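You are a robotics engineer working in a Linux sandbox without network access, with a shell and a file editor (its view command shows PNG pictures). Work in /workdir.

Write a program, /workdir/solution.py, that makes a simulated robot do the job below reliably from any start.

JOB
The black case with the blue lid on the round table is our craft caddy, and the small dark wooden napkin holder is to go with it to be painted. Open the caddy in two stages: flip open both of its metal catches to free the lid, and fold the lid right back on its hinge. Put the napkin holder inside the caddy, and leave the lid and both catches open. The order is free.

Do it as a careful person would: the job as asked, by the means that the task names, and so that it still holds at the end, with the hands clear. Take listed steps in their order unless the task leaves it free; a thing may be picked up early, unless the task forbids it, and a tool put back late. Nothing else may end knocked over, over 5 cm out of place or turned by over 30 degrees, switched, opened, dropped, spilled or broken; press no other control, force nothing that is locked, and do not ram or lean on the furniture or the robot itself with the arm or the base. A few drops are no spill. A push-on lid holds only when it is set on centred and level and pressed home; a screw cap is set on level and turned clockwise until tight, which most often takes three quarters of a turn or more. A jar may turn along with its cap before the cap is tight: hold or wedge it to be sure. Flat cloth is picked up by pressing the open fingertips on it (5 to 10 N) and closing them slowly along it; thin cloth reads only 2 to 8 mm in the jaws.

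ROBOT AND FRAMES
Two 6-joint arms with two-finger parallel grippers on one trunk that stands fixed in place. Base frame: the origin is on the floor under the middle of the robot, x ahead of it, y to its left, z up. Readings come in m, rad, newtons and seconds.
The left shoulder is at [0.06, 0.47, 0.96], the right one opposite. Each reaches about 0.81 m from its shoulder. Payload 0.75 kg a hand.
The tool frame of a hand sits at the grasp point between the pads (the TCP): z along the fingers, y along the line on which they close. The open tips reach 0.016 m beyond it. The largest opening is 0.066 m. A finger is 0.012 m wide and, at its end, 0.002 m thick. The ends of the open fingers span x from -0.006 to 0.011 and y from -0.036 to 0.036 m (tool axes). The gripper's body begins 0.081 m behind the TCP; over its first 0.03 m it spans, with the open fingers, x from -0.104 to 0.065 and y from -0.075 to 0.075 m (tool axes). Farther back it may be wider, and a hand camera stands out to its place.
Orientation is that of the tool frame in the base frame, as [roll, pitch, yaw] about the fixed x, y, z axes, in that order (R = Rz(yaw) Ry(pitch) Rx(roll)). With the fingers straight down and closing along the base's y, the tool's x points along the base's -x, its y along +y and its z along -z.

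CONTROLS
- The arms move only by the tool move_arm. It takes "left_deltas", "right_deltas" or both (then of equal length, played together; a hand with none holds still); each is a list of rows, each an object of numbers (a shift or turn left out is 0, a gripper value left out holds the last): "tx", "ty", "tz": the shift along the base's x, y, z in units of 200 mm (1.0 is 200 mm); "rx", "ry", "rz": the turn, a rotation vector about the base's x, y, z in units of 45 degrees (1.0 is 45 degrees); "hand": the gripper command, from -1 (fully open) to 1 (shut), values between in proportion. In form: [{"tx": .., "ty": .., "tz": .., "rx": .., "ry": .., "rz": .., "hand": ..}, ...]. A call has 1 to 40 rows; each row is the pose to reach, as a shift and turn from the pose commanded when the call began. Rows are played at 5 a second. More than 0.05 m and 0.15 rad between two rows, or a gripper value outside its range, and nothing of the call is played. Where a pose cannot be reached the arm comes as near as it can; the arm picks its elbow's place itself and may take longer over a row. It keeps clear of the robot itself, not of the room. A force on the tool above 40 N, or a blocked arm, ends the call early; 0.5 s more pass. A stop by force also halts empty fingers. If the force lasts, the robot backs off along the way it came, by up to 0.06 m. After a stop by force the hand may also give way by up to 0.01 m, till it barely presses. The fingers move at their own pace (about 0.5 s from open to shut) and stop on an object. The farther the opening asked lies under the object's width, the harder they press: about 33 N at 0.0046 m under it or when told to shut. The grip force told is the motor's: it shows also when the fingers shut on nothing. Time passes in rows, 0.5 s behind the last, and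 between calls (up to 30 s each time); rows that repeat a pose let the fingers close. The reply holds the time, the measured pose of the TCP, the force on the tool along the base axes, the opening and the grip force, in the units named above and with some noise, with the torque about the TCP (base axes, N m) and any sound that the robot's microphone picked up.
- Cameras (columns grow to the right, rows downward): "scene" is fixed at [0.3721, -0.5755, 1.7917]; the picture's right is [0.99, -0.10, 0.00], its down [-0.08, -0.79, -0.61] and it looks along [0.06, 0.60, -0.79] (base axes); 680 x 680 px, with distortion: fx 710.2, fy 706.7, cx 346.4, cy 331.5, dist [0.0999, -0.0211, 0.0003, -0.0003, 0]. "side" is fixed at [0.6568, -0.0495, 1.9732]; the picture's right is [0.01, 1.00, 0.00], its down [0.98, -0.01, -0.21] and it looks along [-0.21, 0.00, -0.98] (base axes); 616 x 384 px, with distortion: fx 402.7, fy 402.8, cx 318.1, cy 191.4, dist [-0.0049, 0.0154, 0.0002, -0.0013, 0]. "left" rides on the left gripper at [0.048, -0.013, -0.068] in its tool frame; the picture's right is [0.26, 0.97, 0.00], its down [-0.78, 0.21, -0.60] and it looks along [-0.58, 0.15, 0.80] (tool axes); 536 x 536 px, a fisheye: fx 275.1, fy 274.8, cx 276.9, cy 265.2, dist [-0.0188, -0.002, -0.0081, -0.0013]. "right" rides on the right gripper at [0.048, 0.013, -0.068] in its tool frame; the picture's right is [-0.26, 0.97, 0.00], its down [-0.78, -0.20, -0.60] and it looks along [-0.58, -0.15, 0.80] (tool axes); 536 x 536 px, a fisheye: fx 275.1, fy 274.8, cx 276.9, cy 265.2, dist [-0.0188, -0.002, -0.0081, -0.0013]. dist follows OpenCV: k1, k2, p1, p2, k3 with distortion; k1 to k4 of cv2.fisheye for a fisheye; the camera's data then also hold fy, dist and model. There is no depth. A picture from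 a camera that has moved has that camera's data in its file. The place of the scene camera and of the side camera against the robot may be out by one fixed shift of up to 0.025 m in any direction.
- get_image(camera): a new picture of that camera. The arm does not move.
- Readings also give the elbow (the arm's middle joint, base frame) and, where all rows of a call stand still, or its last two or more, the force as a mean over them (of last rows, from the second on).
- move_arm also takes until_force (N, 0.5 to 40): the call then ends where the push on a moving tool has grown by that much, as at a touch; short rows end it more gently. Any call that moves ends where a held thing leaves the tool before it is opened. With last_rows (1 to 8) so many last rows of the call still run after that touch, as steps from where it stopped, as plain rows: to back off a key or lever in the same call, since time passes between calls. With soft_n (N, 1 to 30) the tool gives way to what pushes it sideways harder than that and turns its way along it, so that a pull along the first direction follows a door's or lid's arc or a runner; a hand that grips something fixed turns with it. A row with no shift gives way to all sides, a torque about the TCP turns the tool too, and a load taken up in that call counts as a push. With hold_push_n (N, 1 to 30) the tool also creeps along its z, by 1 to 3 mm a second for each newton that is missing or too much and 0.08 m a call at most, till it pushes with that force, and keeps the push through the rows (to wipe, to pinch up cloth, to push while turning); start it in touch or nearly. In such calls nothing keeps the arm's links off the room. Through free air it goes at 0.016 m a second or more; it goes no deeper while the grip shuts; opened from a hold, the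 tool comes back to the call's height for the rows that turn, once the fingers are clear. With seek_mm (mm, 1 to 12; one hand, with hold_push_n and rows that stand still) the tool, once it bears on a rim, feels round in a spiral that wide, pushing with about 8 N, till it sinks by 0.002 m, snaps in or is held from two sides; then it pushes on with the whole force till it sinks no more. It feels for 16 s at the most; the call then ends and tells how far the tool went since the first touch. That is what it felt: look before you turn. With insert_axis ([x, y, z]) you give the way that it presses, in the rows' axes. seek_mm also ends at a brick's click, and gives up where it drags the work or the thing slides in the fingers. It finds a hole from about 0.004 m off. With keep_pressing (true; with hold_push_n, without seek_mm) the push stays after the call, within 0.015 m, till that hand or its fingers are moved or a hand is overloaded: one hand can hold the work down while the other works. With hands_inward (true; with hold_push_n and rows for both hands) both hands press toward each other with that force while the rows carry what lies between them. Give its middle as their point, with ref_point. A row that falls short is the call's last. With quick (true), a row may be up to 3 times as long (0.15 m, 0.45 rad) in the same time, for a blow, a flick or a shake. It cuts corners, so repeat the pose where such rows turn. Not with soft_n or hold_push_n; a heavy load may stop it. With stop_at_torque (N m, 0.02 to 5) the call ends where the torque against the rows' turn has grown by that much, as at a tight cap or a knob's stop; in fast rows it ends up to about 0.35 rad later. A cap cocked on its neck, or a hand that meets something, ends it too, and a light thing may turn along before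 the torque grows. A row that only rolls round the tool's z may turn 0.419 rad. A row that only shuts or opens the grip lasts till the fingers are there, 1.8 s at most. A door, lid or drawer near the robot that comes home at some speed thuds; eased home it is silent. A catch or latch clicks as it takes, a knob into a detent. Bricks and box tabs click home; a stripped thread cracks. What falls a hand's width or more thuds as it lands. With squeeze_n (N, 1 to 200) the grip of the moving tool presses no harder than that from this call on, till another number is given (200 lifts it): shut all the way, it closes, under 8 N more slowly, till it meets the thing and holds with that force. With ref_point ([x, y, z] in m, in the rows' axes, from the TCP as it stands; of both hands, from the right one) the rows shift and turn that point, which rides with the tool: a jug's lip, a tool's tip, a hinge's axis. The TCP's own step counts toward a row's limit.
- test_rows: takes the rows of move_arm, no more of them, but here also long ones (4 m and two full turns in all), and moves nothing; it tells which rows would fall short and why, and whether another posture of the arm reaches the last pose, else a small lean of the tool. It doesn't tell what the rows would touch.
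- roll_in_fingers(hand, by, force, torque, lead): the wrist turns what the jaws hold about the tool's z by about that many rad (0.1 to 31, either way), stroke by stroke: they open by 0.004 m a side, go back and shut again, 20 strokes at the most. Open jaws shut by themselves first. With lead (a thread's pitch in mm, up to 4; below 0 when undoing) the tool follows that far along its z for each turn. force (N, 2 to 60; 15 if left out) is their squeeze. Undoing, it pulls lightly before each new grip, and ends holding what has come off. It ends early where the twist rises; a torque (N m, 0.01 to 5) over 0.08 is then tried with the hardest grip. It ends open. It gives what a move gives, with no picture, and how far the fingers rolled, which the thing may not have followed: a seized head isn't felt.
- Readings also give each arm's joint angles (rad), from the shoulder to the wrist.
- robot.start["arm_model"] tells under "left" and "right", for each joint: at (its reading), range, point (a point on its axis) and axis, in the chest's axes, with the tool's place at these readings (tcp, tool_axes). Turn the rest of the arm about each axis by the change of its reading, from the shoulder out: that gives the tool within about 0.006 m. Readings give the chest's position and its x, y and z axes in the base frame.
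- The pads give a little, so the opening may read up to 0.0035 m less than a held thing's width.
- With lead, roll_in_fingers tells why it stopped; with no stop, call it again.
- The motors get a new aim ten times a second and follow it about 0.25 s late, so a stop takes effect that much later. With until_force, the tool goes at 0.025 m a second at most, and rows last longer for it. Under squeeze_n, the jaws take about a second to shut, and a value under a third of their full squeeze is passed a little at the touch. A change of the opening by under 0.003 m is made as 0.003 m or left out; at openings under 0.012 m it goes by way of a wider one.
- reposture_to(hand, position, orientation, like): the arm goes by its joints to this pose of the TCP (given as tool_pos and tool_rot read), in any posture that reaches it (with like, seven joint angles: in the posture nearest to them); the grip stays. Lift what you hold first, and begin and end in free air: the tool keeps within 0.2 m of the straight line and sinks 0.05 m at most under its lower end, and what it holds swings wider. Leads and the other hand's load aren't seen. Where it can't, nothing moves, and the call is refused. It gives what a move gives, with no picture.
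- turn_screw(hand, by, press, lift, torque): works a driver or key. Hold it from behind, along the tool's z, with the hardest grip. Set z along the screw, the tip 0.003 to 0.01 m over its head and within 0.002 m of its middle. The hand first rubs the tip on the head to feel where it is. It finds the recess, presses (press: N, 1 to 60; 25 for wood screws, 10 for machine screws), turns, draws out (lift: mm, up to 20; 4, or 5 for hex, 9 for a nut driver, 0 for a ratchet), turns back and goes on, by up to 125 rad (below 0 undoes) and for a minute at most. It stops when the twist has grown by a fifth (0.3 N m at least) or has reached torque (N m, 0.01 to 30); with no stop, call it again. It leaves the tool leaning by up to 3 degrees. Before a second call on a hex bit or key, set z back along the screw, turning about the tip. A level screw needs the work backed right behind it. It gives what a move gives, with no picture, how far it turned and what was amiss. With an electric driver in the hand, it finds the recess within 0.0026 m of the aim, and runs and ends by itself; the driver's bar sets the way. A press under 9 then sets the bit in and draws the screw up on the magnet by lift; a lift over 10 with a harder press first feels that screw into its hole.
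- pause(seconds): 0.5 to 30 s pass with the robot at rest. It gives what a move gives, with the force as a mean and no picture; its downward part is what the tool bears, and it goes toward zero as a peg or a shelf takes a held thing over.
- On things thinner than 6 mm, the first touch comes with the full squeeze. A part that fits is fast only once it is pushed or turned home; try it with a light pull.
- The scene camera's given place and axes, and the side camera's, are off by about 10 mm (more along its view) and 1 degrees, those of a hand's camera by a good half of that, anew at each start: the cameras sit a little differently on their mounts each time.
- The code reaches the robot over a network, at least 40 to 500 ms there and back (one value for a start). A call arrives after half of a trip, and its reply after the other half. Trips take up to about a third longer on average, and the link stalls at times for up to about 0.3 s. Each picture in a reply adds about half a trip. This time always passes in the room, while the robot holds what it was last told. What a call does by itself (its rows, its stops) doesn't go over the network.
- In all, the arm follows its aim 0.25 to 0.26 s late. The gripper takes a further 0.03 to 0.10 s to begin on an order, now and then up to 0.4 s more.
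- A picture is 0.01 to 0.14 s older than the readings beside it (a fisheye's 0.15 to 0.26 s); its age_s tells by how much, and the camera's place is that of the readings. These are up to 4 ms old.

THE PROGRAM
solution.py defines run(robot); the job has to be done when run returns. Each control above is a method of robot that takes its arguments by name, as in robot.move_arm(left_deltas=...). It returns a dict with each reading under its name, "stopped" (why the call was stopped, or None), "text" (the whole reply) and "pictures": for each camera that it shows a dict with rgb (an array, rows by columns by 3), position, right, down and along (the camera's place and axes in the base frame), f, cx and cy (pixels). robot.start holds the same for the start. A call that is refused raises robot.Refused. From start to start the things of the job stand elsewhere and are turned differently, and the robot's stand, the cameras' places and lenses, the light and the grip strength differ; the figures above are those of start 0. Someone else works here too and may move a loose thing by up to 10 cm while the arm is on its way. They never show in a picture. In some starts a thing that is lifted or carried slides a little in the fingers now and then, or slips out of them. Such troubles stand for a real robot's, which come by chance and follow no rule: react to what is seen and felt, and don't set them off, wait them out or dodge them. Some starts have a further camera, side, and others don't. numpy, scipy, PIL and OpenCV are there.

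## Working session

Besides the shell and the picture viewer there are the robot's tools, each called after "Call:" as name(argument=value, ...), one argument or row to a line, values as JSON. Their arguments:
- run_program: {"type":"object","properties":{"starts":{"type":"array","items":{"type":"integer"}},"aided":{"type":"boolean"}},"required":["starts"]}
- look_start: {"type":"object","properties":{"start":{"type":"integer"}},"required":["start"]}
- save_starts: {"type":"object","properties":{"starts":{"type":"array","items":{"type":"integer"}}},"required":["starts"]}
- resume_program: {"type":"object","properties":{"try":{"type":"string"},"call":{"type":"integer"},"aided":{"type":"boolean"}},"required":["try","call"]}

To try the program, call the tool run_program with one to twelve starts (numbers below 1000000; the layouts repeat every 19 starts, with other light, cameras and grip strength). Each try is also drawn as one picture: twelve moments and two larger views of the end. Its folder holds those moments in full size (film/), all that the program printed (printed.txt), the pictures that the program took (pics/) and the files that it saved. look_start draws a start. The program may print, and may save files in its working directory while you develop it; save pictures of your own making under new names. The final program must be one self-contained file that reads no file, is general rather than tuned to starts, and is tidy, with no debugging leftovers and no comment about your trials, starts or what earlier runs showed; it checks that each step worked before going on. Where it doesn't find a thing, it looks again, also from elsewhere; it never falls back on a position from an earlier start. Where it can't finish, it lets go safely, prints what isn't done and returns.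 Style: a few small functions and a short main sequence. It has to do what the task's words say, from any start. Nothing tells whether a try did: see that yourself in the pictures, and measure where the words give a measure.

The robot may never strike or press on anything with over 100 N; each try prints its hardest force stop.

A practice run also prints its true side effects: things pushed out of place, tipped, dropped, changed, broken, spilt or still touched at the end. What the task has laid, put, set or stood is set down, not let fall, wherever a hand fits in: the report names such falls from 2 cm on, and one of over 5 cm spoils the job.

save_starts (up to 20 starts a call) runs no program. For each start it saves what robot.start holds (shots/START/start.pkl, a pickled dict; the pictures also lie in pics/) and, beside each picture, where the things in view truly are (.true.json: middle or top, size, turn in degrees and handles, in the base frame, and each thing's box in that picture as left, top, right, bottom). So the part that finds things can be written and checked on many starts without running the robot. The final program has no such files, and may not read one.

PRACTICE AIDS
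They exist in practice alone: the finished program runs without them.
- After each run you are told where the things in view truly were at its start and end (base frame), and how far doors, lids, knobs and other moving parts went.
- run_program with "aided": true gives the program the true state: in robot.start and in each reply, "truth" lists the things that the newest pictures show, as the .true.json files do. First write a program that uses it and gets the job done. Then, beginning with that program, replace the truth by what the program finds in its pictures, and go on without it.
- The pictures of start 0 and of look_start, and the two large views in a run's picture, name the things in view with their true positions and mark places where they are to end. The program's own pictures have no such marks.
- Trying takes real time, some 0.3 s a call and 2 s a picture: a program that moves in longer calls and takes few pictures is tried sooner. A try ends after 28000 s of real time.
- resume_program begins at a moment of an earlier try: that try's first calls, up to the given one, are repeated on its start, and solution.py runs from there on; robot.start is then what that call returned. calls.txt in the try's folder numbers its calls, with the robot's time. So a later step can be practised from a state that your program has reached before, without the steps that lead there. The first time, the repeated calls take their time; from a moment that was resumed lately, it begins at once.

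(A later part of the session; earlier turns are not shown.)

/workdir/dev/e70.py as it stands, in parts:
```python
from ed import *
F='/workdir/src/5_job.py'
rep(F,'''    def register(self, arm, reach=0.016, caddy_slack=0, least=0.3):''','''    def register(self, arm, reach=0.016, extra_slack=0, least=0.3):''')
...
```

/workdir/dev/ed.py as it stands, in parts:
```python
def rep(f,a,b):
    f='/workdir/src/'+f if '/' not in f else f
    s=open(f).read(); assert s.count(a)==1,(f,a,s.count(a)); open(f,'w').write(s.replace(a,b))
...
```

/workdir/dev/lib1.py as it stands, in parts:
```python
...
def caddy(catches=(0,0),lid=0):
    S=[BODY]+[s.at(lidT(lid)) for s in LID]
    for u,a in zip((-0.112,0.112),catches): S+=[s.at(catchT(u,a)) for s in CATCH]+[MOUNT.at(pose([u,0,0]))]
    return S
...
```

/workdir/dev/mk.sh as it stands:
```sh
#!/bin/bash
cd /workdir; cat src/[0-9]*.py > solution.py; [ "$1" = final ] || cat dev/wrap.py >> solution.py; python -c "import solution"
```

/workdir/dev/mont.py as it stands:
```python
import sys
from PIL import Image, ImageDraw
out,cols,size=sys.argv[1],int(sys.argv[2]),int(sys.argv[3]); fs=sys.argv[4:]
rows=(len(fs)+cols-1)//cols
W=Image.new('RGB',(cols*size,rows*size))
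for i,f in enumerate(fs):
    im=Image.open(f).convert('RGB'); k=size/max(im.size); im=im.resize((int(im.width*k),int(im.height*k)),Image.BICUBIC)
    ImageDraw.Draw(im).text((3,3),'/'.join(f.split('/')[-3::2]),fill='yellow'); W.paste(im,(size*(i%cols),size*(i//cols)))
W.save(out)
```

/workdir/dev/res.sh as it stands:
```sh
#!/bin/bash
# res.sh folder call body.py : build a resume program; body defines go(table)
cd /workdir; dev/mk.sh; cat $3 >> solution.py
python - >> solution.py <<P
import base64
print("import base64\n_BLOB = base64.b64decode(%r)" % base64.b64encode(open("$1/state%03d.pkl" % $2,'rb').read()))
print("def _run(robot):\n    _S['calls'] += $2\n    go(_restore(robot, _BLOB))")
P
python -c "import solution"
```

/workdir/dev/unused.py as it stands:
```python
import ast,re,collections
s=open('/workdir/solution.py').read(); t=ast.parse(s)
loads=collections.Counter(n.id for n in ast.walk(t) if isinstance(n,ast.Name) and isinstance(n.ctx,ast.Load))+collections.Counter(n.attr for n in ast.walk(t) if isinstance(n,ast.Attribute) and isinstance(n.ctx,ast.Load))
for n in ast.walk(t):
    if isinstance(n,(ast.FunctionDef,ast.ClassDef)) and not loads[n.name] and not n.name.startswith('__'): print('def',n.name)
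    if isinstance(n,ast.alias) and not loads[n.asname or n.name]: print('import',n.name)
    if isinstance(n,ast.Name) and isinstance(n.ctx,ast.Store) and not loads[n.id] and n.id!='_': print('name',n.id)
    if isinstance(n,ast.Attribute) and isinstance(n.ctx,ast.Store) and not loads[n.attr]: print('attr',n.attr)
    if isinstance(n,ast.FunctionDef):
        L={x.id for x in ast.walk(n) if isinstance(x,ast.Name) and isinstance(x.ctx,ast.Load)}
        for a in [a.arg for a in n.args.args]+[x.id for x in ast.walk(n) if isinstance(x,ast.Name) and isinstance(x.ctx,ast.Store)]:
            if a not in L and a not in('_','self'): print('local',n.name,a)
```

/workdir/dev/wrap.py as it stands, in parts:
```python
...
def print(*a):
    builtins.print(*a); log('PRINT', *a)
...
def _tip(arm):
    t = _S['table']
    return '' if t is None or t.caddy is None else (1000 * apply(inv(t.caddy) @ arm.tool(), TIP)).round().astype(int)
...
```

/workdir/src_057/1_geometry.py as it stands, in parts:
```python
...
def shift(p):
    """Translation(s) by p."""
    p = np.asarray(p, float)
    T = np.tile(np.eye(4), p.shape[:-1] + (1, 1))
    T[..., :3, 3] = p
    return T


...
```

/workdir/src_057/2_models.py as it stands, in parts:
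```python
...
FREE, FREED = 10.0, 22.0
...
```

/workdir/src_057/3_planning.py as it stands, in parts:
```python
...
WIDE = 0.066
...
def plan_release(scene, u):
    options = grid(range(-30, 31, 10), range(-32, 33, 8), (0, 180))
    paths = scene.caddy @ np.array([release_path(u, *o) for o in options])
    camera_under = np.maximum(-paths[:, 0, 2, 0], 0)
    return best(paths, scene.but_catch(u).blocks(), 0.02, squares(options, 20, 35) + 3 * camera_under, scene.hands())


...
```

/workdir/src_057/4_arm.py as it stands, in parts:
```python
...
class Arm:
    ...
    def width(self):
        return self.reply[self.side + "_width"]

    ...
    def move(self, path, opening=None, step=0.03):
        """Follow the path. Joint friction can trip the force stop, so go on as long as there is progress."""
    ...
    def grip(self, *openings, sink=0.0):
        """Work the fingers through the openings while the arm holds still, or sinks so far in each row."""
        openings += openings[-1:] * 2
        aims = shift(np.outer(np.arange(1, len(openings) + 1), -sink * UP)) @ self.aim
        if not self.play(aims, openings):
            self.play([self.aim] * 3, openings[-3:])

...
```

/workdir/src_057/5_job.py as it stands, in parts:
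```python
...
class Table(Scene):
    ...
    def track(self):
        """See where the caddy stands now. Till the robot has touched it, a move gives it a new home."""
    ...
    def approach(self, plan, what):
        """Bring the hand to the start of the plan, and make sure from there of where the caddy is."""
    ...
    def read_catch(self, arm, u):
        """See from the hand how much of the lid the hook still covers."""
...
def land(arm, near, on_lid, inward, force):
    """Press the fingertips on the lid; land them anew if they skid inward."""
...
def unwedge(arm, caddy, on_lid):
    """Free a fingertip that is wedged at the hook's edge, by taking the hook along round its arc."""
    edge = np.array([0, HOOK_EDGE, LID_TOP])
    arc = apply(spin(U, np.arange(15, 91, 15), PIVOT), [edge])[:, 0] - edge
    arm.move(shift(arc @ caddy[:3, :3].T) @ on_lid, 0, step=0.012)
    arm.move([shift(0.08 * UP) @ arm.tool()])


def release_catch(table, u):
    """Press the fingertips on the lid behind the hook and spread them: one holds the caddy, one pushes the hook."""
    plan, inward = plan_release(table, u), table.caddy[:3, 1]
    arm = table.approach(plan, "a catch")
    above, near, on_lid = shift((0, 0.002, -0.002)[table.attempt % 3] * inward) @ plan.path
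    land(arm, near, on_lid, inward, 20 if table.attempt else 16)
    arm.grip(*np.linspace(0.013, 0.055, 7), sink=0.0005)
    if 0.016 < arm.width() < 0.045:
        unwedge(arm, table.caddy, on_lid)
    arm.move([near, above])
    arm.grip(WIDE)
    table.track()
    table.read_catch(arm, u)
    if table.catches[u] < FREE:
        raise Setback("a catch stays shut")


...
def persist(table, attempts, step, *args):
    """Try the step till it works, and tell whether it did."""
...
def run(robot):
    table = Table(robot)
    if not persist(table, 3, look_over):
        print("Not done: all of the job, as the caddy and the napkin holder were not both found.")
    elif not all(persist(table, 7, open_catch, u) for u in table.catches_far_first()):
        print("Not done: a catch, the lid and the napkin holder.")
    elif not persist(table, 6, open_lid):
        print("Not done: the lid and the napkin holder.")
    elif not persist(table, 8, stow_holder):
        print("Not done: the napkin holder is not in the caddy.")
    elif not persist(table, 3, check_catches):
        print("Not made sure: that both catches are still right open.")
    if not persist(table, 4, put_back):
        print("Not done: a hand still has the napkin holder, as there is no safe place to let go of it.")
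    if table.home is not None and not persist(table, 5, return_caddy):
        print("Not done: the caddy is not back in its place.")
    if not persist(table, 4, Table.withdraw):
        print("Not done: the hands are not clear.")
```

```bash
cd /workdir; cat > dev/x4.py <<'EOF'
def trial(table, u, off, force):
    plan, inward = plan_release(table, u), table.caddy[:3, 1]
    arm = table.approach(plan, "a catch")
    above, near, on_lid = shift(off * inward) @ plan.path
    land(arm, near, on_lid, inward, force)
    a = f"{off} {force} above {1000*arm.above(on_lid):.1f} {_tip(arm)} F{arm.reply[arm.side + '_ft_force']}"
    arm.robot.get_image(camera=arm.side)
    arm.grip(*np.linspace(0.013, 0.055, 7), sink=0.0005)
    a += f" -> {_tip(arm)} w{arm.width()}"
    if 0.016 < arm.width() < 0.045:
        unwedge(arm, table.caddy, on_lid)
    arm.move([near, above]); arm.grip(WIDE); table.track(); table.read_catch(arm, u)
    print(a, table.catches[u])
    return table.catches[u] >= FREE
def go(table):
    any(trial(table, -0.112, *p) for p in TRIALS)
TRIALS = [(0, 27), (-0.004, 20), (-0.006, 27)]
EOF
ls runs/058_start458/state*; dev/res.sh /workdir/runs/058_start458 24 dev/x4.py
```

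```text
runs/058_start458/state010.pkl
runs/058_start458/state024.pkl
runs/058_start458/state038.pkl
runs/058_start458/state039.pkl
runs/058_start458/state052.pkl
runs/058_start458/state053.pkl
runs/058_start458/state064.pkl
runs/058_start458/state065.pkl
```

Call:
resume_program(
  try="058_start458",
  call=24,
  aided=true,
)

```text
start 458: the program ran to its end; ended at 75 s after 13 calls; force stops 0; side effects: none; picture: runs/059_start458/film.png
truly, at the start (base frame, m): left catch of the tool box middle [0.562, 0.134, 0.987], turned to -0.0 degrees (shut 0.0, open 95.0); right catch of the tool box middle [0.352, 0.055, 0.987], turned to -0.0 degrees (shut 0.0, open 95.0); tool box lid middle [0.496, -0.009, 0.997], turned to -0.0 degrees (shut 0.0, open 105.0); napkin holder middle [0.516, 0.269, 0.867], turned -104.0 degrees; tool box middle [0.496, -0.01, 0.891], turned -159.0 degrees; blue reel of thread middle [0.5, -0.378, 0.85], turned 90.0 degrees
truly, at the end (base frame, m): left catch of the tool box middle [0.522, 0.178, 0.985], turned to 17.7 degrees (shut 0.0, open 95.0); right catch of the tool box middle [0.316, 0.089, 0.987], turned to -0.0 degrees (shut 0.0, open 95.0); tool box lid middle [0.458, 0.021, 0.997], turned to -0.0 degrees (shut 0.0, open 105.0); napkin holder middle [0.516, 0.269, 0.867], turned -104.0 degrees; tool box middle [0.458, 0.02, 0.891], turned -161.0 degrees
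truly, parts that move: left catch of the tool box turns from 0 (shut) to 95 (open) degrees: -0 at the start, -0 to 17.7 on the way, 17.7 at the end; right catch of the tool box turns from 0 (shut) to 95 (open) degrees: -0 at the start, -0 to -0 on the way, -0 at the end; tool box lid turns from 0 (shut) to 105 (open) degrees: -0 at the start, -0 to -0 on the way, -0 at the end
0 27 above -0.2 [-114  -73  182] F[8.6, -13.8, 19.4] -> [-119  -77  186] w0.0533 22.0
```

```bash
cd /workdir; cat > dev/e71.py <<'EOF'
from ed import *
F='/workdir/src/5_job.py'
rep(F,'20 if table.attempt else 16)','min(16 + 7 * table.mishaps[arm.side], 27))')
rep(F,'persist(table, 7, open_catch, u)','persist(table, 9, open_catch, u)')
EOF
cd dev; ./py e71.py; cd ..; dev/mk.sh final; awk 'length>120' solution.py | wc -l; python dev/unused.py; diff final_057.py solution.py
```

```text
0
def run
1459c1459
<     land(arm, near, on_lid, inward, 20 if table.attempt else 16)
---
>     land(arm, near, on_lid, inward, min(16 + 7 * table.mishaps[arm.side], 27))
1722c1722
<     elif not all(persist(table, 7, open_catch, u) for u in table.catches_far_first()):
---
>     elif not all(persist(table, 9, open_catch, u) for u in table.catches_far_first()):
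```

Call:
run_program(
  starts=[458],
)

```text
start 458: the program ran to its end; ended at 414 s after 180 calls; force stops 0; side effects: none; picture: runs/060_start458/film.png
truly, at the start (base frame, m): left catch of the tool box middle [0.562, 0.134, 0.987], turned to -0.0 degrees (shut 0.0, open 95.0); right catch of the tool box middle [0.352, 0.055, 0.987], turned to -0.0 degrees (shut 0.0, open 95.0); tool box lid middle [0.496, -0.009, 0.997], turned to -0.0 degrees (shut 0.0, open 105.0); napkin holder middle [0.516, 0.269, 0.867], turned -104.0 degrees; tool box middle [0.496, -0.01, 0.891], turned -159.0 degrees; blue reel of thread middle [0.5, -0.378, 0.85], turned 90.0 degrees
truly, at the end (base frame, m): left catch of the tool box middle [0.512, 0.193, 0.932], turned to 93.6 degrees (shut 0.0, open 95.0); right catch of the tool box middle [0.305, 0.108, 0.93], turned to 95.0 degrees (shut 0.0, open 95.0); tool box lid middle [0.536, -0.163, 1.047], turned to 105.0 degrees (shut 0.0, open 105.0); napkin holder middle [0.535, 0.049, 0.871], turned -158.0 degrees; tool box middle [0.47, -0.001, 0.891], turned -158.0 degrees
truly, parts that move: left catch of the tool box turns from 0 (shut) to 95 (open) degrees: -0 at the start, -0 to 95 on the way, 93.6 at the end; right catch of the tool box turns from 0 (shut) to 95 (open) degrees: -0 at the start, -0 to 95 on the way, 95 at the end; tool box lid turns from 0 (shut) to 105 (open) degrees: -0 at the start, -0 to 105 on the way, 105 at the end
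Setback: a catch stays shut.
Setback: a catch stays shut.
```

Call:
run_program(
  starts=[570,571,572,573,574,575,576,577,578,579],
)

```text
start 570: the program ran to its end; ended at 259 s after 114 calls; force stops 0; side effects: none; picture: runs/061_start570/film.png
truly, at the start (base frame, m): left catch of the tool box middle [0.378, -0.231, 0.987], turned to -0.0 degrees (shut 0.0, open 95.0); right catch of the tool box middle [0.594, -0.289, 0.987], turned to -0.0 degrees (shut 0.0, open 95.0); tool box lid middle [0.515, -0.153, 0.997], turned to -0.0 degrees (shut 0.0, open 105.0); napkin holder middle [0.511, 0.102, 0.867], turned -57.0 degrees; tool box middle [0.515, -0.152, 0.891], turned -15.0 degrees; blue reel of thread middle [0.5, -0.522, 0.85], turned 90.0 degrees
truly, at the end (base frame, m): left catch of the tool box middle [0.369, -0.275, 0.93], turned to 95.0 degrees (shut 0.0, open 95.0); right catch of the tool box middle [0.584, -0.336, 0.93], turned to 95.0 degrees (shut 0.0, open 95.0); tool box lid middle [0.568, 0.021, 1.047], turned to 105.0 degrees (shut 0.0, open 105.0); napkin holder middle [0.602, -0.145, 0.871], turned 165.0 degrees; tool box middle [0.521, -0.147, 0.891], turned -16.0 degrees
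truly, parts that move: left catch of the tool box turns from 0 (shut) to 95 (open) degrees: -0 at the start, -0 to 95 on the way, 95 at the end; right catch of the tool box turns from 0 (shut) to 95 (open) degrees: -0 at the start, -0 to 95 on the way, 95 at the end; tool box lid turns from 0 (shut) to 105 (open) degrees: -0 at the start, -0 to 105 on the way, 105 at the end

start 571: the program ran to its end; ended at 363 s after 146 calls; force stops 0; side effects: none; picture: runs/061_start571/film.png
truly, at the start (base frame, m): left catch of the tool box middle [0.399, -0.153, 0.987], turned to -0.0 degrees (shut 0.0, open 95.0); right catch of the tool box middle [0.62, -0.189, 0.987], turned to -0.0 degrees (shut 0.0, open 95.0); tool box lid middle [0.527, -0.062, 0.997], turned to -0.0 degrees (shut 0.0, open 105.0); napkin holder middle [0.563, 0.248, 0.867], turned -100.0 degrees; tool box middle [0.527, -0.061, 0.891], turned -9.0 degrees
truly, at the end (base frame, m): left catch of the tool box middle [0.366, -0.214, 0.93], turned to 95.0 degrees (shut 0.0, open 95.0); right catch of the tool box middle [0.587, -0.25, 0.93], turned to 95.0 degrees (shut 0.0, open 95.0); tool box lid middle [0.532, 0.102, 1.047], turned to 105.0 degrees (shut 0.0, open 105.0); napkin holder middle [0.482, -0.069, 0.871], turned -24.0 degrees; tool box middle [0.504, -0.07, 0.891], turned -9.0 degrees
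truly, parts that move: left catch of the tool box turns from 0 (shut) to 95 (open) degrees: -0 at the start, -0 to 95 on the way, 95 at the end; right catch of the tool box turns from 0 (shut) to 95 (open) degrees: -0 at the start, -0 to 95 on the way, 95 at the end; tool box lid turns from 0 (shut) to 105 (open) degrees: -0 at the start, -0 to 105 on the way, 105 at the end
Setback: a catch stays shut.

start 572: the program ran to its end; ended at 364 s after 152 calls; force stops 0; side effects: none; picture: runs/061_start572/film.png
truly, at the start (base frame, m): left catch of the tool box middle [0.562, 0.134, 0.987], turned to -0.0 degrees (shut 0.0, open 95.0); right catch of the tool box middle [0.352, 0.055, 0.987], turned to -0.0 degrees (shut 0.0, open 95.0); tool box lid middle [0.496, -0.009, 0.997], turned to -0.0 degrees (shut 0.0, open 105.0); napkin holder middle [0.516, 0.269, 0.867], turned -104.0 degrees; tool box middle [0.496, -0.01, 0.891], turned -159.0 degrees; blue reel of thread middle [0.5, -0.378, 0.85], turned 90.0 degrees
truly, at the end (base frame, m): left catch of the tool box middle [0.516, 0.184, 0.93], turned to 95.0 degrees (shut 0.0, open 95.0); right catch of the tool box middle [0.306, 0.106, 0.93], turned to 95.0 degrees (shut 0.0, open 95.0); tool box lid middle [0.528, -0.173, 1.047], turned to 105.0 degrees (shut 0.0, open 105.0); napkin holder middle [0.478, -0.029, 0.871], turned -10.0 degrees; tool box middle [0.468, -0.009, 0.891], turned -160.0 degrees
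truly, parts that move: left catch of the tool box turns from 0 (shut) to 95 (open) degrees: -0 at the start, -0 to 95 on the way, 95 at the end; right catch of the tool box turns from 0 (shut) to 95 (open) degrees: -0 at the start, -0 to 95 on the way, 95 at the end; tool box lid turns from 0 (shut) to 105 (open) degrees: -0 at the start, -0 to 105 on the way, 105 at the end

start 573: the program ran to its end; ended at 375 s after 137 calls; force stops 0; side effects: none; picture: runs/061_start573/film.png
truly, at the start (base frame, m): left catch of the tool box middle [0.504, -0.229, 0.987], turned to -0.0 degrees (shut 0.0, open 95.0); right catch of the tool box middle [0.723, -0.277, 0.987], turned to -0.0 degrees (shut 0.0, open 95.0); tool box lid middle [0.637, -0.145, 0.997], turned to -0.0 degrees (shut 0.0, open 105.0); napkin holder middle [0.549, 0.182, 0.867], turned -88.0 degrees; tool box middle [0.637, -0.144, 0.891], turned -12.0 degrees
truly, at the end (base frame, m): left catch of the tool box middle [0.471, -0.295, 0.93], turned to 95.0 degrees (shut 0.0, open 95.0); right catch of the tool box middle [0.69, -0.343, 0.93], turned to 95.0 degrees (shut 0.0, open 95.0); tool box lid middle [0.653, 0.012, 1.047], turned to 105.0 degrees (shut 0.0, open 105.0); napkin holder middle [0.618, -0.154, 0.871], turned -177.0 degrees; tool box middle [0.616, -0.158, 0.891], turned -12.0 degrees
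truly, parts that move: left catch of the tool box turns from 0 (shut) to 95 (open) degrees: -0 at the start, -0 to 95 on the way, 95 at the end; right catch of the tool box turns from 0 (shut) to 95 (open) degrees: -0 at the start, -0 to 95 on the way, 95 at the end; tool box lid turns from 0 (shut) to 105 (open) degrees: -0 at the start, -0 to 105 on the way, 105 at the end

start 574: the program ran to its end; ended at 263 s after 108 calls; force stops 0; side effects: none; picture: runs/061_start574/film.png
truly, at the start (base frame, m): left catch of the tool box middle [0.375, -0.217, 0.987], turned to -0.0 degrees (shut 0.0, open 95.0); right catch of the tool box middle [0.568, -0.33, 0.987], turned to -0.0 degrees (shut 0.0, open 95.0); tool box lid middle [0.527, -0.178, 0.997], turned to -0.0 degrees (shut 0.0, open 105.0); napkin holder middle [0.506, 0.264, 0.867], turned -47.0 degrees; tool box middle [0.528, -0.177, 0.891], turned -30.0 degrees; blue reel of thread middle [0.457, -0.4, 0.85], turned 90.0 degrees
truly, at the end (base frame, m): left catch of the tool box middle [0.353, -0.254, 0.93], turned to 95.0 degrees (shut 0.0, open 95.0); right catch of the tool box middle [0.544, -0.371, 0.93], turned to 95.0 degrees (shut 0.0, open 95.0); tool box lid middle [0.626, -0.024, 1.047], turned to 105.0 degrees (shut 0.0, open 105.0); napkin holder middle [0.54, -0.175, 0.871], turned 165.0 degrees; tool box middle [0.535, -0.173, 0.891], turned -31.0 degrees
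truly, parts that move: left catch of the tool box turns from 0 (shut) to 95 (open) degrees: -0 at the start, -0 to 95 on the way, 95 at the end; right catch of the tool box turns from 0 (shut) to 95 (open) degrees: -0 at the start, -0 to 95 on the way, 95 at the end; tool box lid turns from 0 (shut) to 105 (open) degrees: -0 at the start, -0 to 105 on the way, 105 at the end

start 575: the program ran to its end; ended at 311 s after 134 calls; force stops 0; side effects: none; picture: runs/061_start575/film.png
truly, at the start (base frame, m): left catch of the tool box middle [0.622, 0.175, 0.987], turned to -0.0 degrees (shut 0.0, open 95.0); right catch of the tool box middle [0.399, 0.158, 0.987], turned to -0.0 degrees (shut 0.0, open 95.0); tool box lid middle [0.519, 0.056, 0.997], turned to -0.0 degrees (shut 0.0, open 105.0); napkin holder middle [0.48, 0.302, 0.867], turned 37.0 degrees; tool box middle [0.519, 0.055, 0.891], turned -176.0 degrees; blue reel of thread middle [0.464, -0.4, 0.85], turned 90.0 degrees
truly, at the end (base frame, m): left catch of the tool box middle [0.627, 0.196, 0.93], turned to 95.0 degrees (shut 0.0, open 95.0); right catch of the tool box middle [0.404, 0.214, 0.93], turned to 95.0 degrees (shut 0.0, open 95.0); tool box lid middle [0.488, -0.133, 1.047], turned to 105.0 degrees (shut 0.0, open 105.0); napkin holder middle [0.429, 0.045, 0.871], turned 131.0 degrees; tool box middle [0.502, 0.041, 0.891], turned 175.0 degrees
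truly, parts that move: left catch of the tool box turns from 0 (shut) to 95 (open) degrees: -0 at the start, -0 to 95 on the way, 95 at the end; right catch of the tool box turns from 0 (shut) to 95 (open) degrees: -0 at the start, -0 to 95 on the way, 95 at the end; tool box lid turns from 0 (shut) to 105 (open) degrees: -0 at the start, -0 to 105 on the way, 105 at the end

start 576: the program ran to its end; ended at 345 s after 156 calls; force stops 1, the hardest at 40 N; side effects: none; picture: runs/061_start576/film.png
truly, at the start (base frame, m): left catch of the tool box middle [0.491, -0.206, 0.987], turned to -0.0 degrees (shut 0.0, open 95.0); right catch of the tool box middle [0.66, -0.353, 0.987], turned to -0.0 degrees (shut 0.0, open 95.0); tool box lid middle [0.648, -0.196, 0.997], turned to -0.0 degrees (shut 0.0, open 105.0); napkin holder middle [0.544, 0.286, 0.867], turned 60.0 degrees; tool box middle [0.649, -0.195, 0.891], turned -41.0 degrees; blue reel of thread middle [0.55, -0.484, 0.85], turned 90.0 degrees
truly, at the end (base frame, m): left catch of the tool box middle [0.444, -0.267, 0.93], turned to 95.0 degrees (shut 0.0, open 95.0); right catch of the tool box middle [0.615, -0.41, 0.93], turned to 95.0 degrees (shut 0.0, open 95.0); tool box lid middle [0.747, -0.078, 1.047], turned to 105.0 degrees (shut 0.0, open 105.0); napkin holder middle [0.649, -0.197, 0.871], turned 171.0 degrees; tool box middle [0.635, -0.212, 0.891], turned -40.0 degrees
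truly, parts that move: left catch of the tool box turns from 0 (shut) to 95 (open) degrees: -0 at the start, -0 to 95 on the way, 95 at the end; right catch of the tool box turns from 0 (shut) to 95 (open) degrees: -0 at the start, -0 to 95 on the way, 95 at the end; tool box lid turns from 0 (shut) to 105 (open) degrees: -0 at the start, -0 to 105 on the way, 105 at the end

start 577: the program ran to its end; ended at 197 s after 120 calls; force stops 1, the hardest at 43 N; side effects: tool box tipped; tool box was pushed out of place; spool was pushed out of place; tool box right catch is still touched; picture: runs/061_start577/film.png
truly, at the start (base frame, m): left catch of the tool box middle [0.711, -0.17, 0.987], turned to -0.0 degrees (shut 0.0, open 95.0); right catch of the tool box middle [0.49, -0.208, 0.987], turned to -0.0 degrees (shut 0.0, open 95.0); tool box lid middle [0.619, -0.298, 0.997], turned to -0.0 degrees (shut 0.0, open 105.0); napkin holder middle [0.569, 0.132, 0.867], turned -155.0 degrees; tool box middle [0.619, -0.299, 0.891], turned -170.0 degrees; table window left curtain middle [0.603, 0.616, 1.288], slid to 0.0 (shut 0.0, open 0.2)
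truly, at the end (base frame, m): left catch of the tool box middle [0.479, -0.411, 1.391], turned to 95.0 degrees (shut 0.0, open 95.0); right catch of the tool box middle [0.298, -0.424, 1.259], turned to 95.0 degrees (shut 0.0, open 95.0); tool box lid middle [0.565, -0.64, 1.106], turned to 105.0 degrees (shut 0.0, open 105.0); napkin holder middle [0.569, 0.132, 0.867], turned -155.0 degrees; tool box middle [0.488, -0.436, 1.19], turned -176.0 degrees; table window left curtain middle [0.603, 0.616, 1.288], slid to 0.0 (shut 0.0, open 0.2)
truly, parts that move: left catch of the tool box turns from 0 (shut) to 95 (open) degrees: -0 at the start, -0 to 95 on the way, 95 at the end; right catch of the tool box turns from 0 (shut) to 95 (open) degrees: -0 at the start, -0 to 95 on the way, 95 at the end; tool box lid turns from 0 (shut) to 105 (open) degrees: -0 at the start, -0 to 105 on the way, 105 at the end; table window left curtain slides from 0 (shut) to 200 (open) mm: 0 at the start, 0 to 0 on the way, 0 at the end
Setback: the right arm is blocked.
Setback: the right arm is blocked.
Setback: the right arm is blocked.
Setback: the right arm is blocked.
Setback: the right arm is blocked.
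Setback: the right arm is blocked.
Setback: the right arm is blocked.
Setback: the right arm is blocked.
Setback: the right arm is blocked.
Not done: a catch, the lid and the napkin holder.
Setback: the right arm is blocked.
Setback: the right arm is blocked.
Setback: the right arm is blocked.
Setback: the right arm is blocked.
Setback: the right arm is blocked.
Not done: the caddy is not back in its place.

start 578: the program ran to its end; ended at 327 s after 133 calls; force stops 0; side effects: none; picture: runs/061_start578/film.png
truly, at the start (base frame, m): left catch of the tool box middle [0.588, 0.008, 0.987], turned to -0.0 degrees (shut 0.0, open 95.0); right catch of the tool box middle [0.492, -0.195, 0.987], turned to -0.0 degrees (shut 0.0, open 95.0); tool box lid middle [0.64, -0.141, 0.997], turned to -0.0 degrees (shut 0.0, open 105.0); napkin holder middle [0.617, 0.196, 0.867], turned -10.0 degrees; tool box middle [0.641, -0.141, 0.891], turned -115.0 degrees; blue reel of thread middle [0.55, -0.471, 0.85], turned 90.0 degrees
truly, at the end (base frame, m): left catch of the tool box middle [0.516, 0.02, 0.93], turned to 95.0 degrees (shut 0.0, open 95.0); right catch of the tool box middle [0.418, -0.181, 0.93], turned to 95.0 degrees (shut 0.0, open 95.0); tool box lid middle [0.772, -0.229, 1.047], turned to 105.0 degrees (shut 0.0, open 105.0); napkin holder middle [0.649, -0.085, 0.871], turned -131.0 degrees; tool box middle [0.615, -0.153, 0.891], turned -116.0 degrees
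truly, parts that move: left catch of the tool box turns from 0 (shut) to 95 (open) degrees: -0 at the start, -0 to 95 on the way, 95 at the end; right catch of the tool box turns from 0 (shut) to 95 (open) degrees: -0 at the start, -0 to 95 on the way, 95 at the end; tool box lid turns from 0 (shut) to 105 (open) degrees: -0 at the start, -0 to 105 on the way, 105 at the end

start 579: the program ran to its end; ended at 619 s after 176 calls; force stops 0; side effects: none; picture: runs/061_start579/film.png
truly, at the start (base frame, m): left catch of the tool box middle [0.641, -0.207, 0.987], turned to 0.0 degrees (shut 0.0, open 95.0); right catch of the tool box middle [0.424, -0.151, 0.987], turned to 0.0 degrees (shut 0.0, open 95.0); tool box lid middle [0.505, -0.286, 0.997], turned to -0.0 degrees (shut 0.0, open 105.0); napkin holder middle [0.528, 0.26, 0.867], turned -69.0 degrees; tool box middle [0.505, -0.287, 0.891], turned 166.0 degrees; blue reel of thread middle [0.546, -0.5, 0.85], turned 90.0 degrees; table window left curtain middle [0.603, 0.716, 1.288], slid to 0.0 (shut 0.0, open 0.2)
truly, at the end (base frame, m): left catch of the tool box middle [0.653, -0.152, 0.93], turned to 95.0 degrees (shut 0.0, open 95.0); right catch of the tool box middle [0.435, -0.1, 0.93], turned to 95.0 degrees (shut 0.0, open 95.0); tool box lid middle [0.465, -0.456, 1.047], turned to 105.0 degrees (shut 0.0, open 105.0); napkin holder middle [0.511, -0.268, 0.871], turned 166.0 degrees; tool box middle [0.506, -0.286, 0.891], turned 167.0 degrees
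truly, parts that move: left catch of the tool box turns from 0 (shut) to 95 (open) degrees: 0 at the start, 0 to 95 on the way, 95 at the end; right catch of the tool box turns from 0 (shut) to 95 (open) degrees: 0 at the start, 0 to 95 on the way, 95 at the end; tool box lid turns from 0 (shut) to 105 (open) degrees: -0 at the start, -0 to 105 on the way, 105 at the end; table window left curtain slides from 0 (shut) to 200 (open) mm: 0 at the start, 0 to 0 on the way, 0 at the end
Setback: the napkin holder is not to be seen.
```

```bash
cd /workdir; ls runs/061_start577/pics/*.png | sed 's/.*\///' | sort | head -48 | tr '\n' ' '; echo; sed -n '45,90p' runs/061_start577/calls.txt | tr '\n' ';'; ls runs/061_start577/film
```

```text
000_left.png 000_right.png 000_scene.png 000_side.png 001_scene.png 002_side.png 011_right.png 012_scene.png 013_scene.png 016_scene.png 017_right.png 024_scene.png 029_scene.png 033_scene.png 034_right.png 041_scene.png 042_right.png 045_scene.png 046_right.png 052_scene.png 053_right.png 054_scene.png 056_scene.png 057_right.png 067_scene.png 068_side.png 075_scene.png 076_side.png 080_scene.png 081_side.png 084_scene.png 085_side.png 088_scene.png 089_side.png 092_scene.png 093_side.png 096_scene.png 097_side.png 100_scene.png 101_side.png 104_scene.png 105_side.png 108_scene.png 109_side.png 112_scene.png 113_side.png 116_scene.png 117_side.png 
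45 89.1 s get_image;46 92.9 s move_arm;47 93.0 s get_image;48 93.3 s get_image;49 94.9 s move_arm;50 96.1 s move_arm;51 97.0 s move_arm;52 113.5 s move_arm;53 119.8 s move_arm;54 121.4 s move_arm;55 122.7 s move_arm;56 122.7 s get_image;57 123.1 s get_image;58 125.1 s move_arm;59 125.9 s reposture_to;60 127.6 s move_arm;61 130.8 s move_arm;62 132.5 s move_arm;63 132.6 s get_image;64 132.9 s get_image;65 135.0 s move_arm;66 136.8 s move_arm;67 138.4 s move_arm;68 138.5 s get_image;69 138.8 s get_image;70 140.9 s move_arm;71 142.6 s move_arm;72 142.7 s get_image;73 143.0 s get_image;74 145.1 s move_arm;75 146.7 s move_arm;76 146.8 s get_image;77 147.1 s get_image;78 149.2 s move_arm;79 150.8 s move_arm;80 150.9 s get_image;81 151.2 s get_image;82 153.3 s move_arm;83 155.0 s move_arm;84 155.1 s get_image;85 155.5 s get_image;86 157.6 s move_arm;87 159.3 s move_arm;88 159.4 s get_image;89 159.8 s get_image;90 161.9 s move_arm;00_0s.png
01_13s.png
02_34s.png
03_49s.png
04_69s.png
05_84s.png
06_113s.png
07_131s.png
08_147s.png
09_164s.png
10_176s.png
11_197s.png
```

View /workdir/runs/061_start577/film.png

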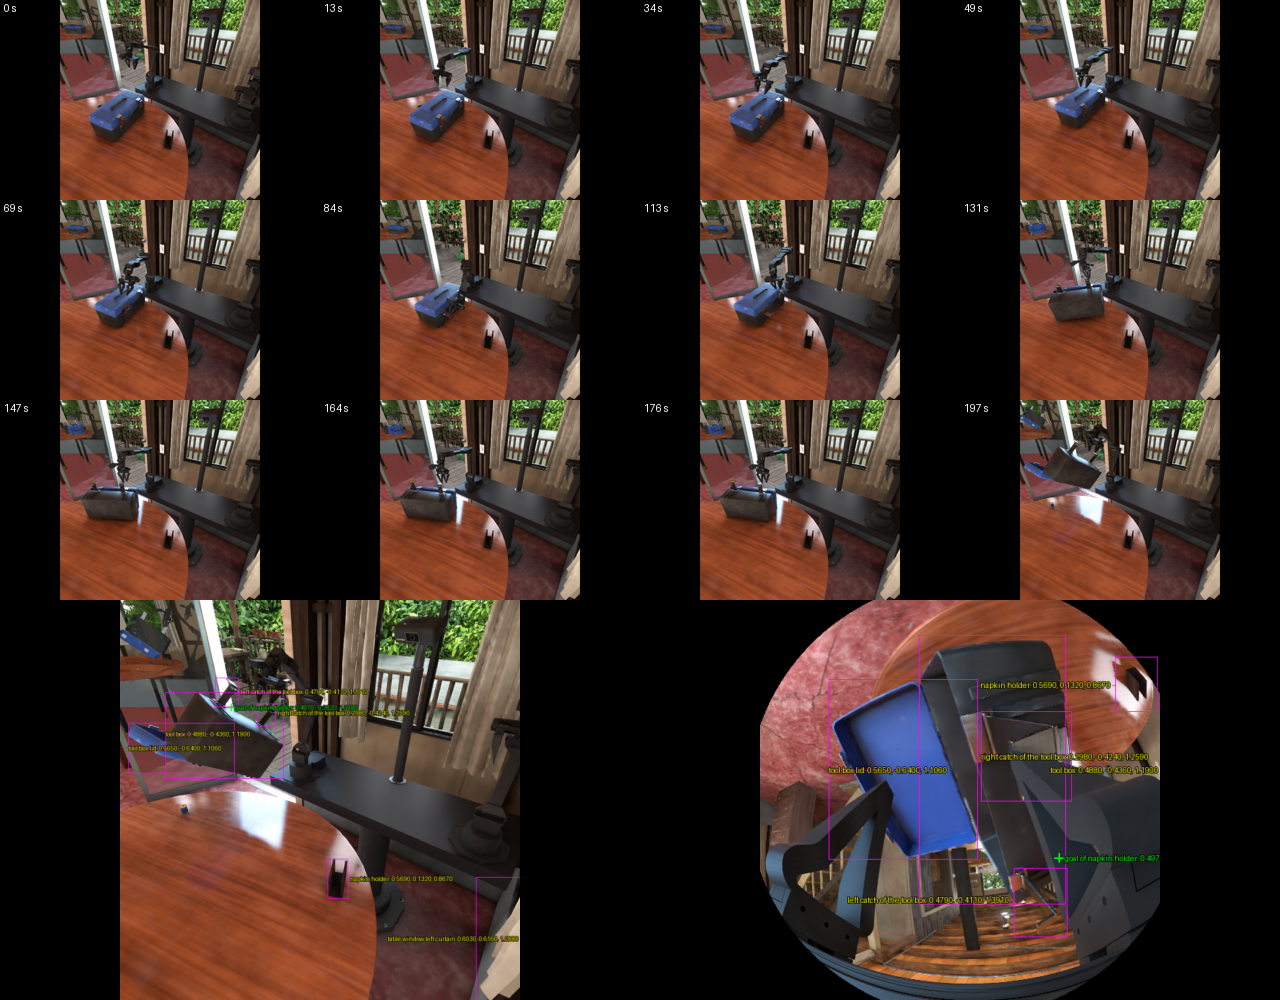

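```bash
cd /workdir; cp solution.py final_061.py; cp -r src src_061; cat dev/snag.py | head -30; cat > solution.py <<'EOF'
def run(robot):
    print('\n'.join(l for l in robot.start['text'].split('\n') if not l.startswith(('left','chest'))))
    for c in ('right','scene'):
        r = robot.get_image(camera=c)
    print([(x['name'], x.get('centre'), x.get('now'), x.get('turn'), x.get('tilt')) for x in r.get('truth') or [] if 'box' in x['name']])
EOF
```

```text
import numpy as np
a=np.radians(164); u=np.array([np.cos(a),np.sin(a),0]); v=np.array([-np.sin(a),np.cos(a),0]); z=np.array([0,0,1.])
def st(tag, r, robot):
    im = robot.get_image(camera='right')
    T = {x['name']: x for x in im.get('truth') or []}
    c=np.array(T['tool box']['centre']); p=np.array(r['right_tool_pos'])-c
    print(tag, np.round(1000*np.array([p@u,p@v,p[2]])), np.round(r['right_ft_force']), round(1000*r['right_width'],1), r['time'], [(round(T[k]['now'])) for k in sorted(T) if 'tool box' in k and 'now' in T[k]], c, T['tool box'].get('tilt'))
def go(robot, tag, rows):
    out=[]
    for du,dv,dz,ru,rz,w in rows:
        d=(du*u+dv*v+dz*z)/200; r=(ru*u+rz*z)/45
        out.append(dict(zip(('tx','ty','tz','rx','ry','rz','hand'),map(float,[*d,*r,1-2*w/66]))))
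    st(tag, robot.move_arm(right_deltas=out+out[-1:]), robot)
```

Call:
resume_program(
  try="061_start577",
  call=52,
  aided=true,
)

```text
start 577: the program ran to its end; ended at 114 s after 2 calls; force stops 1, the hardest at 43 N; side effects: tool box was pushed out of place; tool box lid is still touched; tool box right catch is still touched; picture: runs/062_start577/film.png
truly, at the start (base frame, m): left catch of the tool box middle [0.711, -0.17, 0.987], turned to -0.0 degrees (shut 0.0, open 95.0); right catch of the tool box middle [0.49, -0.208, 0.987], turned to -0.0 degrees (shut 0.0, open 95.0); tool box lid middle [0.619, -0.298, 0.997], turned to -0.0 degrees (shut 0.0, open 105.0); napkin holder middle [0.569, 0.132, 0.867], turned -155.0 degrees; tool box middle [0.619, -0.299, 0.891], turned -170.0 degrees; table window left curtain middle [0.603, 0.616, 1.288], slid to 0.0 (shut 0.0, open 0.2)
truly, at the end (base frame, m): left catch of the tool box middle [0.604, -0.208, 0.93], turned to 95.0 degrees (shut 0.0, open 95.0); right catch of the tool box middle [0.389, -0.282, 0.985], turned to 17.5 degrees (shut 0.0, open 95.0); tool box lid middle [0.521, -0.387, 0.997], turned to -0.0 degrees (shut 0.0, open 105.0); napkin holder middle [0.569, 0.132, 0.867], turned -155.0 degrees; tool box middle [0.521, -0.388, 0.891], turned -170.0 degrees; table window left curtain middle [0.603, 0.616, 1.288], slid to 0.0 (shut 0.0, open 0.2); blue reel of thread middle [0.621, -0.6, 0.85], turned 90.0 degrees
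truly, parts that move: left catch of the tool box turns from 0 (shut) to 95 (open) degrees: -0 at the start, -0 to 95 on the way, 95 at the end; right catch of the tool box turns from 0 (shut) to 95 (open) degrees: -0 at the start, -0 to 23.2 on the way, 17.5 at the end; tool box lid turns from 0 (shut) to 105 (open) degrees: -0 at the start, -0 to -0 on the way, -0 at the end; table window left curtain slides from 0 (shut) to 200 (open) mm: 0 at the start, 0 to 0 on the way, 0 at the end
time: 113.5
right_tool_pos: [0.3918, -0.3243, 1.0335]
right_tool_rot: [2.962, 0.002, -2.943]
right_ft_force: [0.9, 0.0, -2.2]
right_ft_torque: [-1.73, 0.69, 0.24]
right_width: 0.0409
right_grip_force: 0.1
right_joint angles: [0.316, -0.007, 0.0, 1.679, 0.18, 1.449, 0.094]
right_elbow: [0.1148, -0.4518, 1.2601]
right joints allow a turn about the tool's z of: [2.967, -3.142]
stops so far: 1, the hardest at 43 N
stopped in row 7 (right hand): the force on the tool passed its limit at 43 N (the readings are from after the stop); the commanded pose is now the measured one
[('left catch of the tool box', [0.604, -0.208, 0.93], 95.0, None, None), ('right catch of the tool box', [0.389, -0.282, 0.985], 17.5, None, None), ('tool box lid', [0.521, -0.387, 0.997], -0.0, None, None), ('tool box', [0.521, -0.388, 0.891], None, None, 0)]
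```

Call:
resume_program(
  try="061_start577",
  call=53,
  aided=true,
)

```text
start 577: the program ran to its end; ended at 120 s after 2 calls; force stops 1, the hardest at 43 N; side effects: tool box was pushed out of place; tool box lid is still touched; tool box right catch is still touched; picture: runs/063_start577/film.png
truly, at the start (base frame, m): left catch of the tool box middle [0.711, -0.17, 0.987], turned to -0.0 degrees (shut 0.0, open 95.0); right catch of the tool box middle [0.49, -0.208, 0.987], turned to -0.0 degrees (shut 0.0, open 95.0); tool box lid middle [0.619, -0.298, 0.997], turned to -0.0 degrees (shut 0.0, open 105.0); napkin holder middle [0.569, 0.132, 0.867], turned -155.0 degrees; tool box middle [0.619, -0.299, 0.891], turned -170.0 degrees; table window left curtain middle [0.603, 0.616, 1.288], slid to 0.0 (shut 0.0, open 0.2)
truly, at the end (base frame, m): left catch of the tool box middle [0.603, -0.212, 0.939], turned to 95.0 degrees (shut 0.0, open 95.0); right catch of the tool box middle [0.388, -0.281, 0.989], turned to 27.1 degrees (shut 0.0, open 95.0); tool box lid middle [0.521, -0.394, 1.0], turned to -0.0 degrees (shut 0.0, open 105.0); napkin holder middle [0.569, 0.132, 0.867], turned -155.0 degrees; tool box middle [0.521, -0.392, 0.895], turned -170.0 degrees; table window left curtain middle [0.603, 0.616, 1.288], slid to 0.0 (shut 0.0, open 0.2); blue reel of thread middle [0.621, -0.6, 0.85], turned 90.0 degrees
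truly, parts that move: left catch of the tool box turns from 0 (shut) to 95 (open) degrees: -0 at the start, -0 to 95 on the way, 95 at the end; right catch of the tool box turns from 0 (shut) to 95 (open) degrees: -0 at the start, -0 to 27.1 on the way, 27.1 at the end; tool box lid turns from 0 (shut) to 105 (open) degrees: -0 at the start, -0 to -0 on the way, -0 at the end; table window left curtain slides from 0 (shut) to 200 (open) mm: 0 at the start, 0 to 0 on the way, 0 at the end
time: 119.8
right_tool_pos: [0.3911, -0.3254, 1.0351]
right_tool_rot: [2.976, 0.009, -2.925]
right_ft_force: [0.9, 5.1, 12.3]
right_mean force: [1.08, 5.34, 12.47]
right_ft_torque: [-3.78, 0.41, -0.1]
right_width: 0.0469
right_grip_force: 0.0
right_joint angles: [0.321, -0.012, 0.0, 1.677, 0.166, 1.452, 0.086]
right_elbow: [0.1129, -0.4521, 1.261]
right joints allow a turn about the tool's z of: [2.967, -3.142]
stops so far: 1, the hardest at 43 N
[('left catch of the tool box', [0.603, -0.212, 0.939], 95.0, None, None), ('right catch of the tool box', [0.388, -0.281, 0.989], 27.1, None, None), ('tool box lid', [0.521, -0.394, 1.0], -0.0, None, None), ('tool box', [0.521, -0.392, 0.895], None, None, 2)]
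```

Call:
resume_program(
  try="061_start577",
  call=55,
  aided=true,
)

```text
start 577: the program ran to its end; ended at 123 s after 2 calls; force stops 1, the hardest at 43 N; side effects: tool box was pushed out of place; tool box right catch is still touched; picture: runs/064_start577/film.png
truly, at the start (base frame, m): left catch of the tool box middle [0.711, -0.17, 0.987], turned to -0.0 degrees (shut 0.0, open 95.0); right catch of the tool box middle [0.49, -0.208, 0.987], turned to -0.0 degrees (shut 0.0, open 95.0); tool box lid middle [0.619, -0.298, 0.997], turned to -0.0 degrees (shut 0.0, open 105.0); napkin holder middle [0.569, 0.132, 0.867], turned -155.0 degrees; tool box middle [0.619, -0.299, 0.891], turned -170.0 degrees; table window left curtain middle [0.603, 0.616, 1.288], slid to 0.0 (shut 0.0, open 0.2)
truly, at the end (base frame, m): left catch of the tool box middle [0.614, -0.207, 1.027], turned to 95.0 degrees (shut 0.0, open 95.0); right catch of the tool box middle [0.394, -0.259, 1.065], turned to 41.8 degrees (shut 0.0, open 95.0); tool box lid middle [0.517, -0.392, 1.026], turned to -0.0 degrees (shut 0.0, open 105.0); napkin holder middle [0.569, 0.132, 0.867], turned -155.0 degrees; tool box middle [0.512, -0.352, 0.929], turned -175.0 degrees; table window left curtain middle [0.603, 0.616, 1.288], slid to 0.0 (shut 0.0, open 0.2); blue reel of thread middle [0.621, -0.6, 0.85], turned 90.0 degrees
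truly, parts that move: left catch of the tool box turns from 0 (shut) to 95 (open) degrees: -0 at the start, -0 to 95 on the way, 95 at the end; right catch of the tool box turns from 0 (shut) to 95 (open) degrees: -0 at the start, -0 to 41.8 on the way, 41.8 at the end; tool box lid turns from 0 (shut) to 105 (open) degrees: -0 at the start, -0 to -0 on the way, -0 at the end; table window left curtain slides from 0 (shut) to 200 (open) mm: 0 at the start, 0 to 0 on the way, 0 at the end
time: 122.7
right_tool_pos: [0.3975, -0.3171, 1.1074]
right_tool_rot: [2.939, -0.046, -2.98]
right_ft_force: [-14.7, -8.1, -20.0]
right_mean force: [-14.87, -7.87, -19.32]
right_ft_torque: [-0.23, -0.95, -0.39]
right_width: 0.0655
right_grip_force: 0.0
right_joint angles: [0.314, 0.051, 0.0, 1.365, 0.211, 1.737, 0.188]
right_elbow: [0.1309, -0.4471, 1.257]
right joints allow a turn about the tool's z of: [2.793, -3.142]
stops so far: 1, the hardest at 43 N
[('left catch of the tool box', [0.614, -0.207, 1.027], 95.0, None, None), ('right catch of the tool box', [0.394, -0.259, 1.065], 41.8, None, None), ('tool box lid', [0.517, -0.392, 1.026], -0.0, None, None), ('tool box', [0.512, -0.352, 0.929], None, None, 23)]
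```

```bash
cd /workdir; dev/mk.sh final; ls runs/062_start577/pics; python dev/mont.py view/a.png 3 536 $(for r in 062 063 064; do ls runs/${r}_start577/pics/*_right.png | tail -1; done); grep -h -A1 "pressed \(16\|20\)" runs/04[4-9]*/log.txt runs/05*/log.txt | grep " n9 " | grep -oE "w[0-9]+\.[0-9].*" | sed -E 's/\.[0-9] d0\.[0-9]+//' | cut -c1-30 | sort | uniq -c
```

```text
067_right.json
067_right.png
068_scene.json
068_scene.png
      1 w28 stopped in row 4 (right ha
      1 w35 stopped in row 6 (right ha
      1 w50 
      5 w51 
     25 w52 
      1 w52 stopped in row 9 (right ha
     48 w53 
     30 w54 
      2 w55 
```

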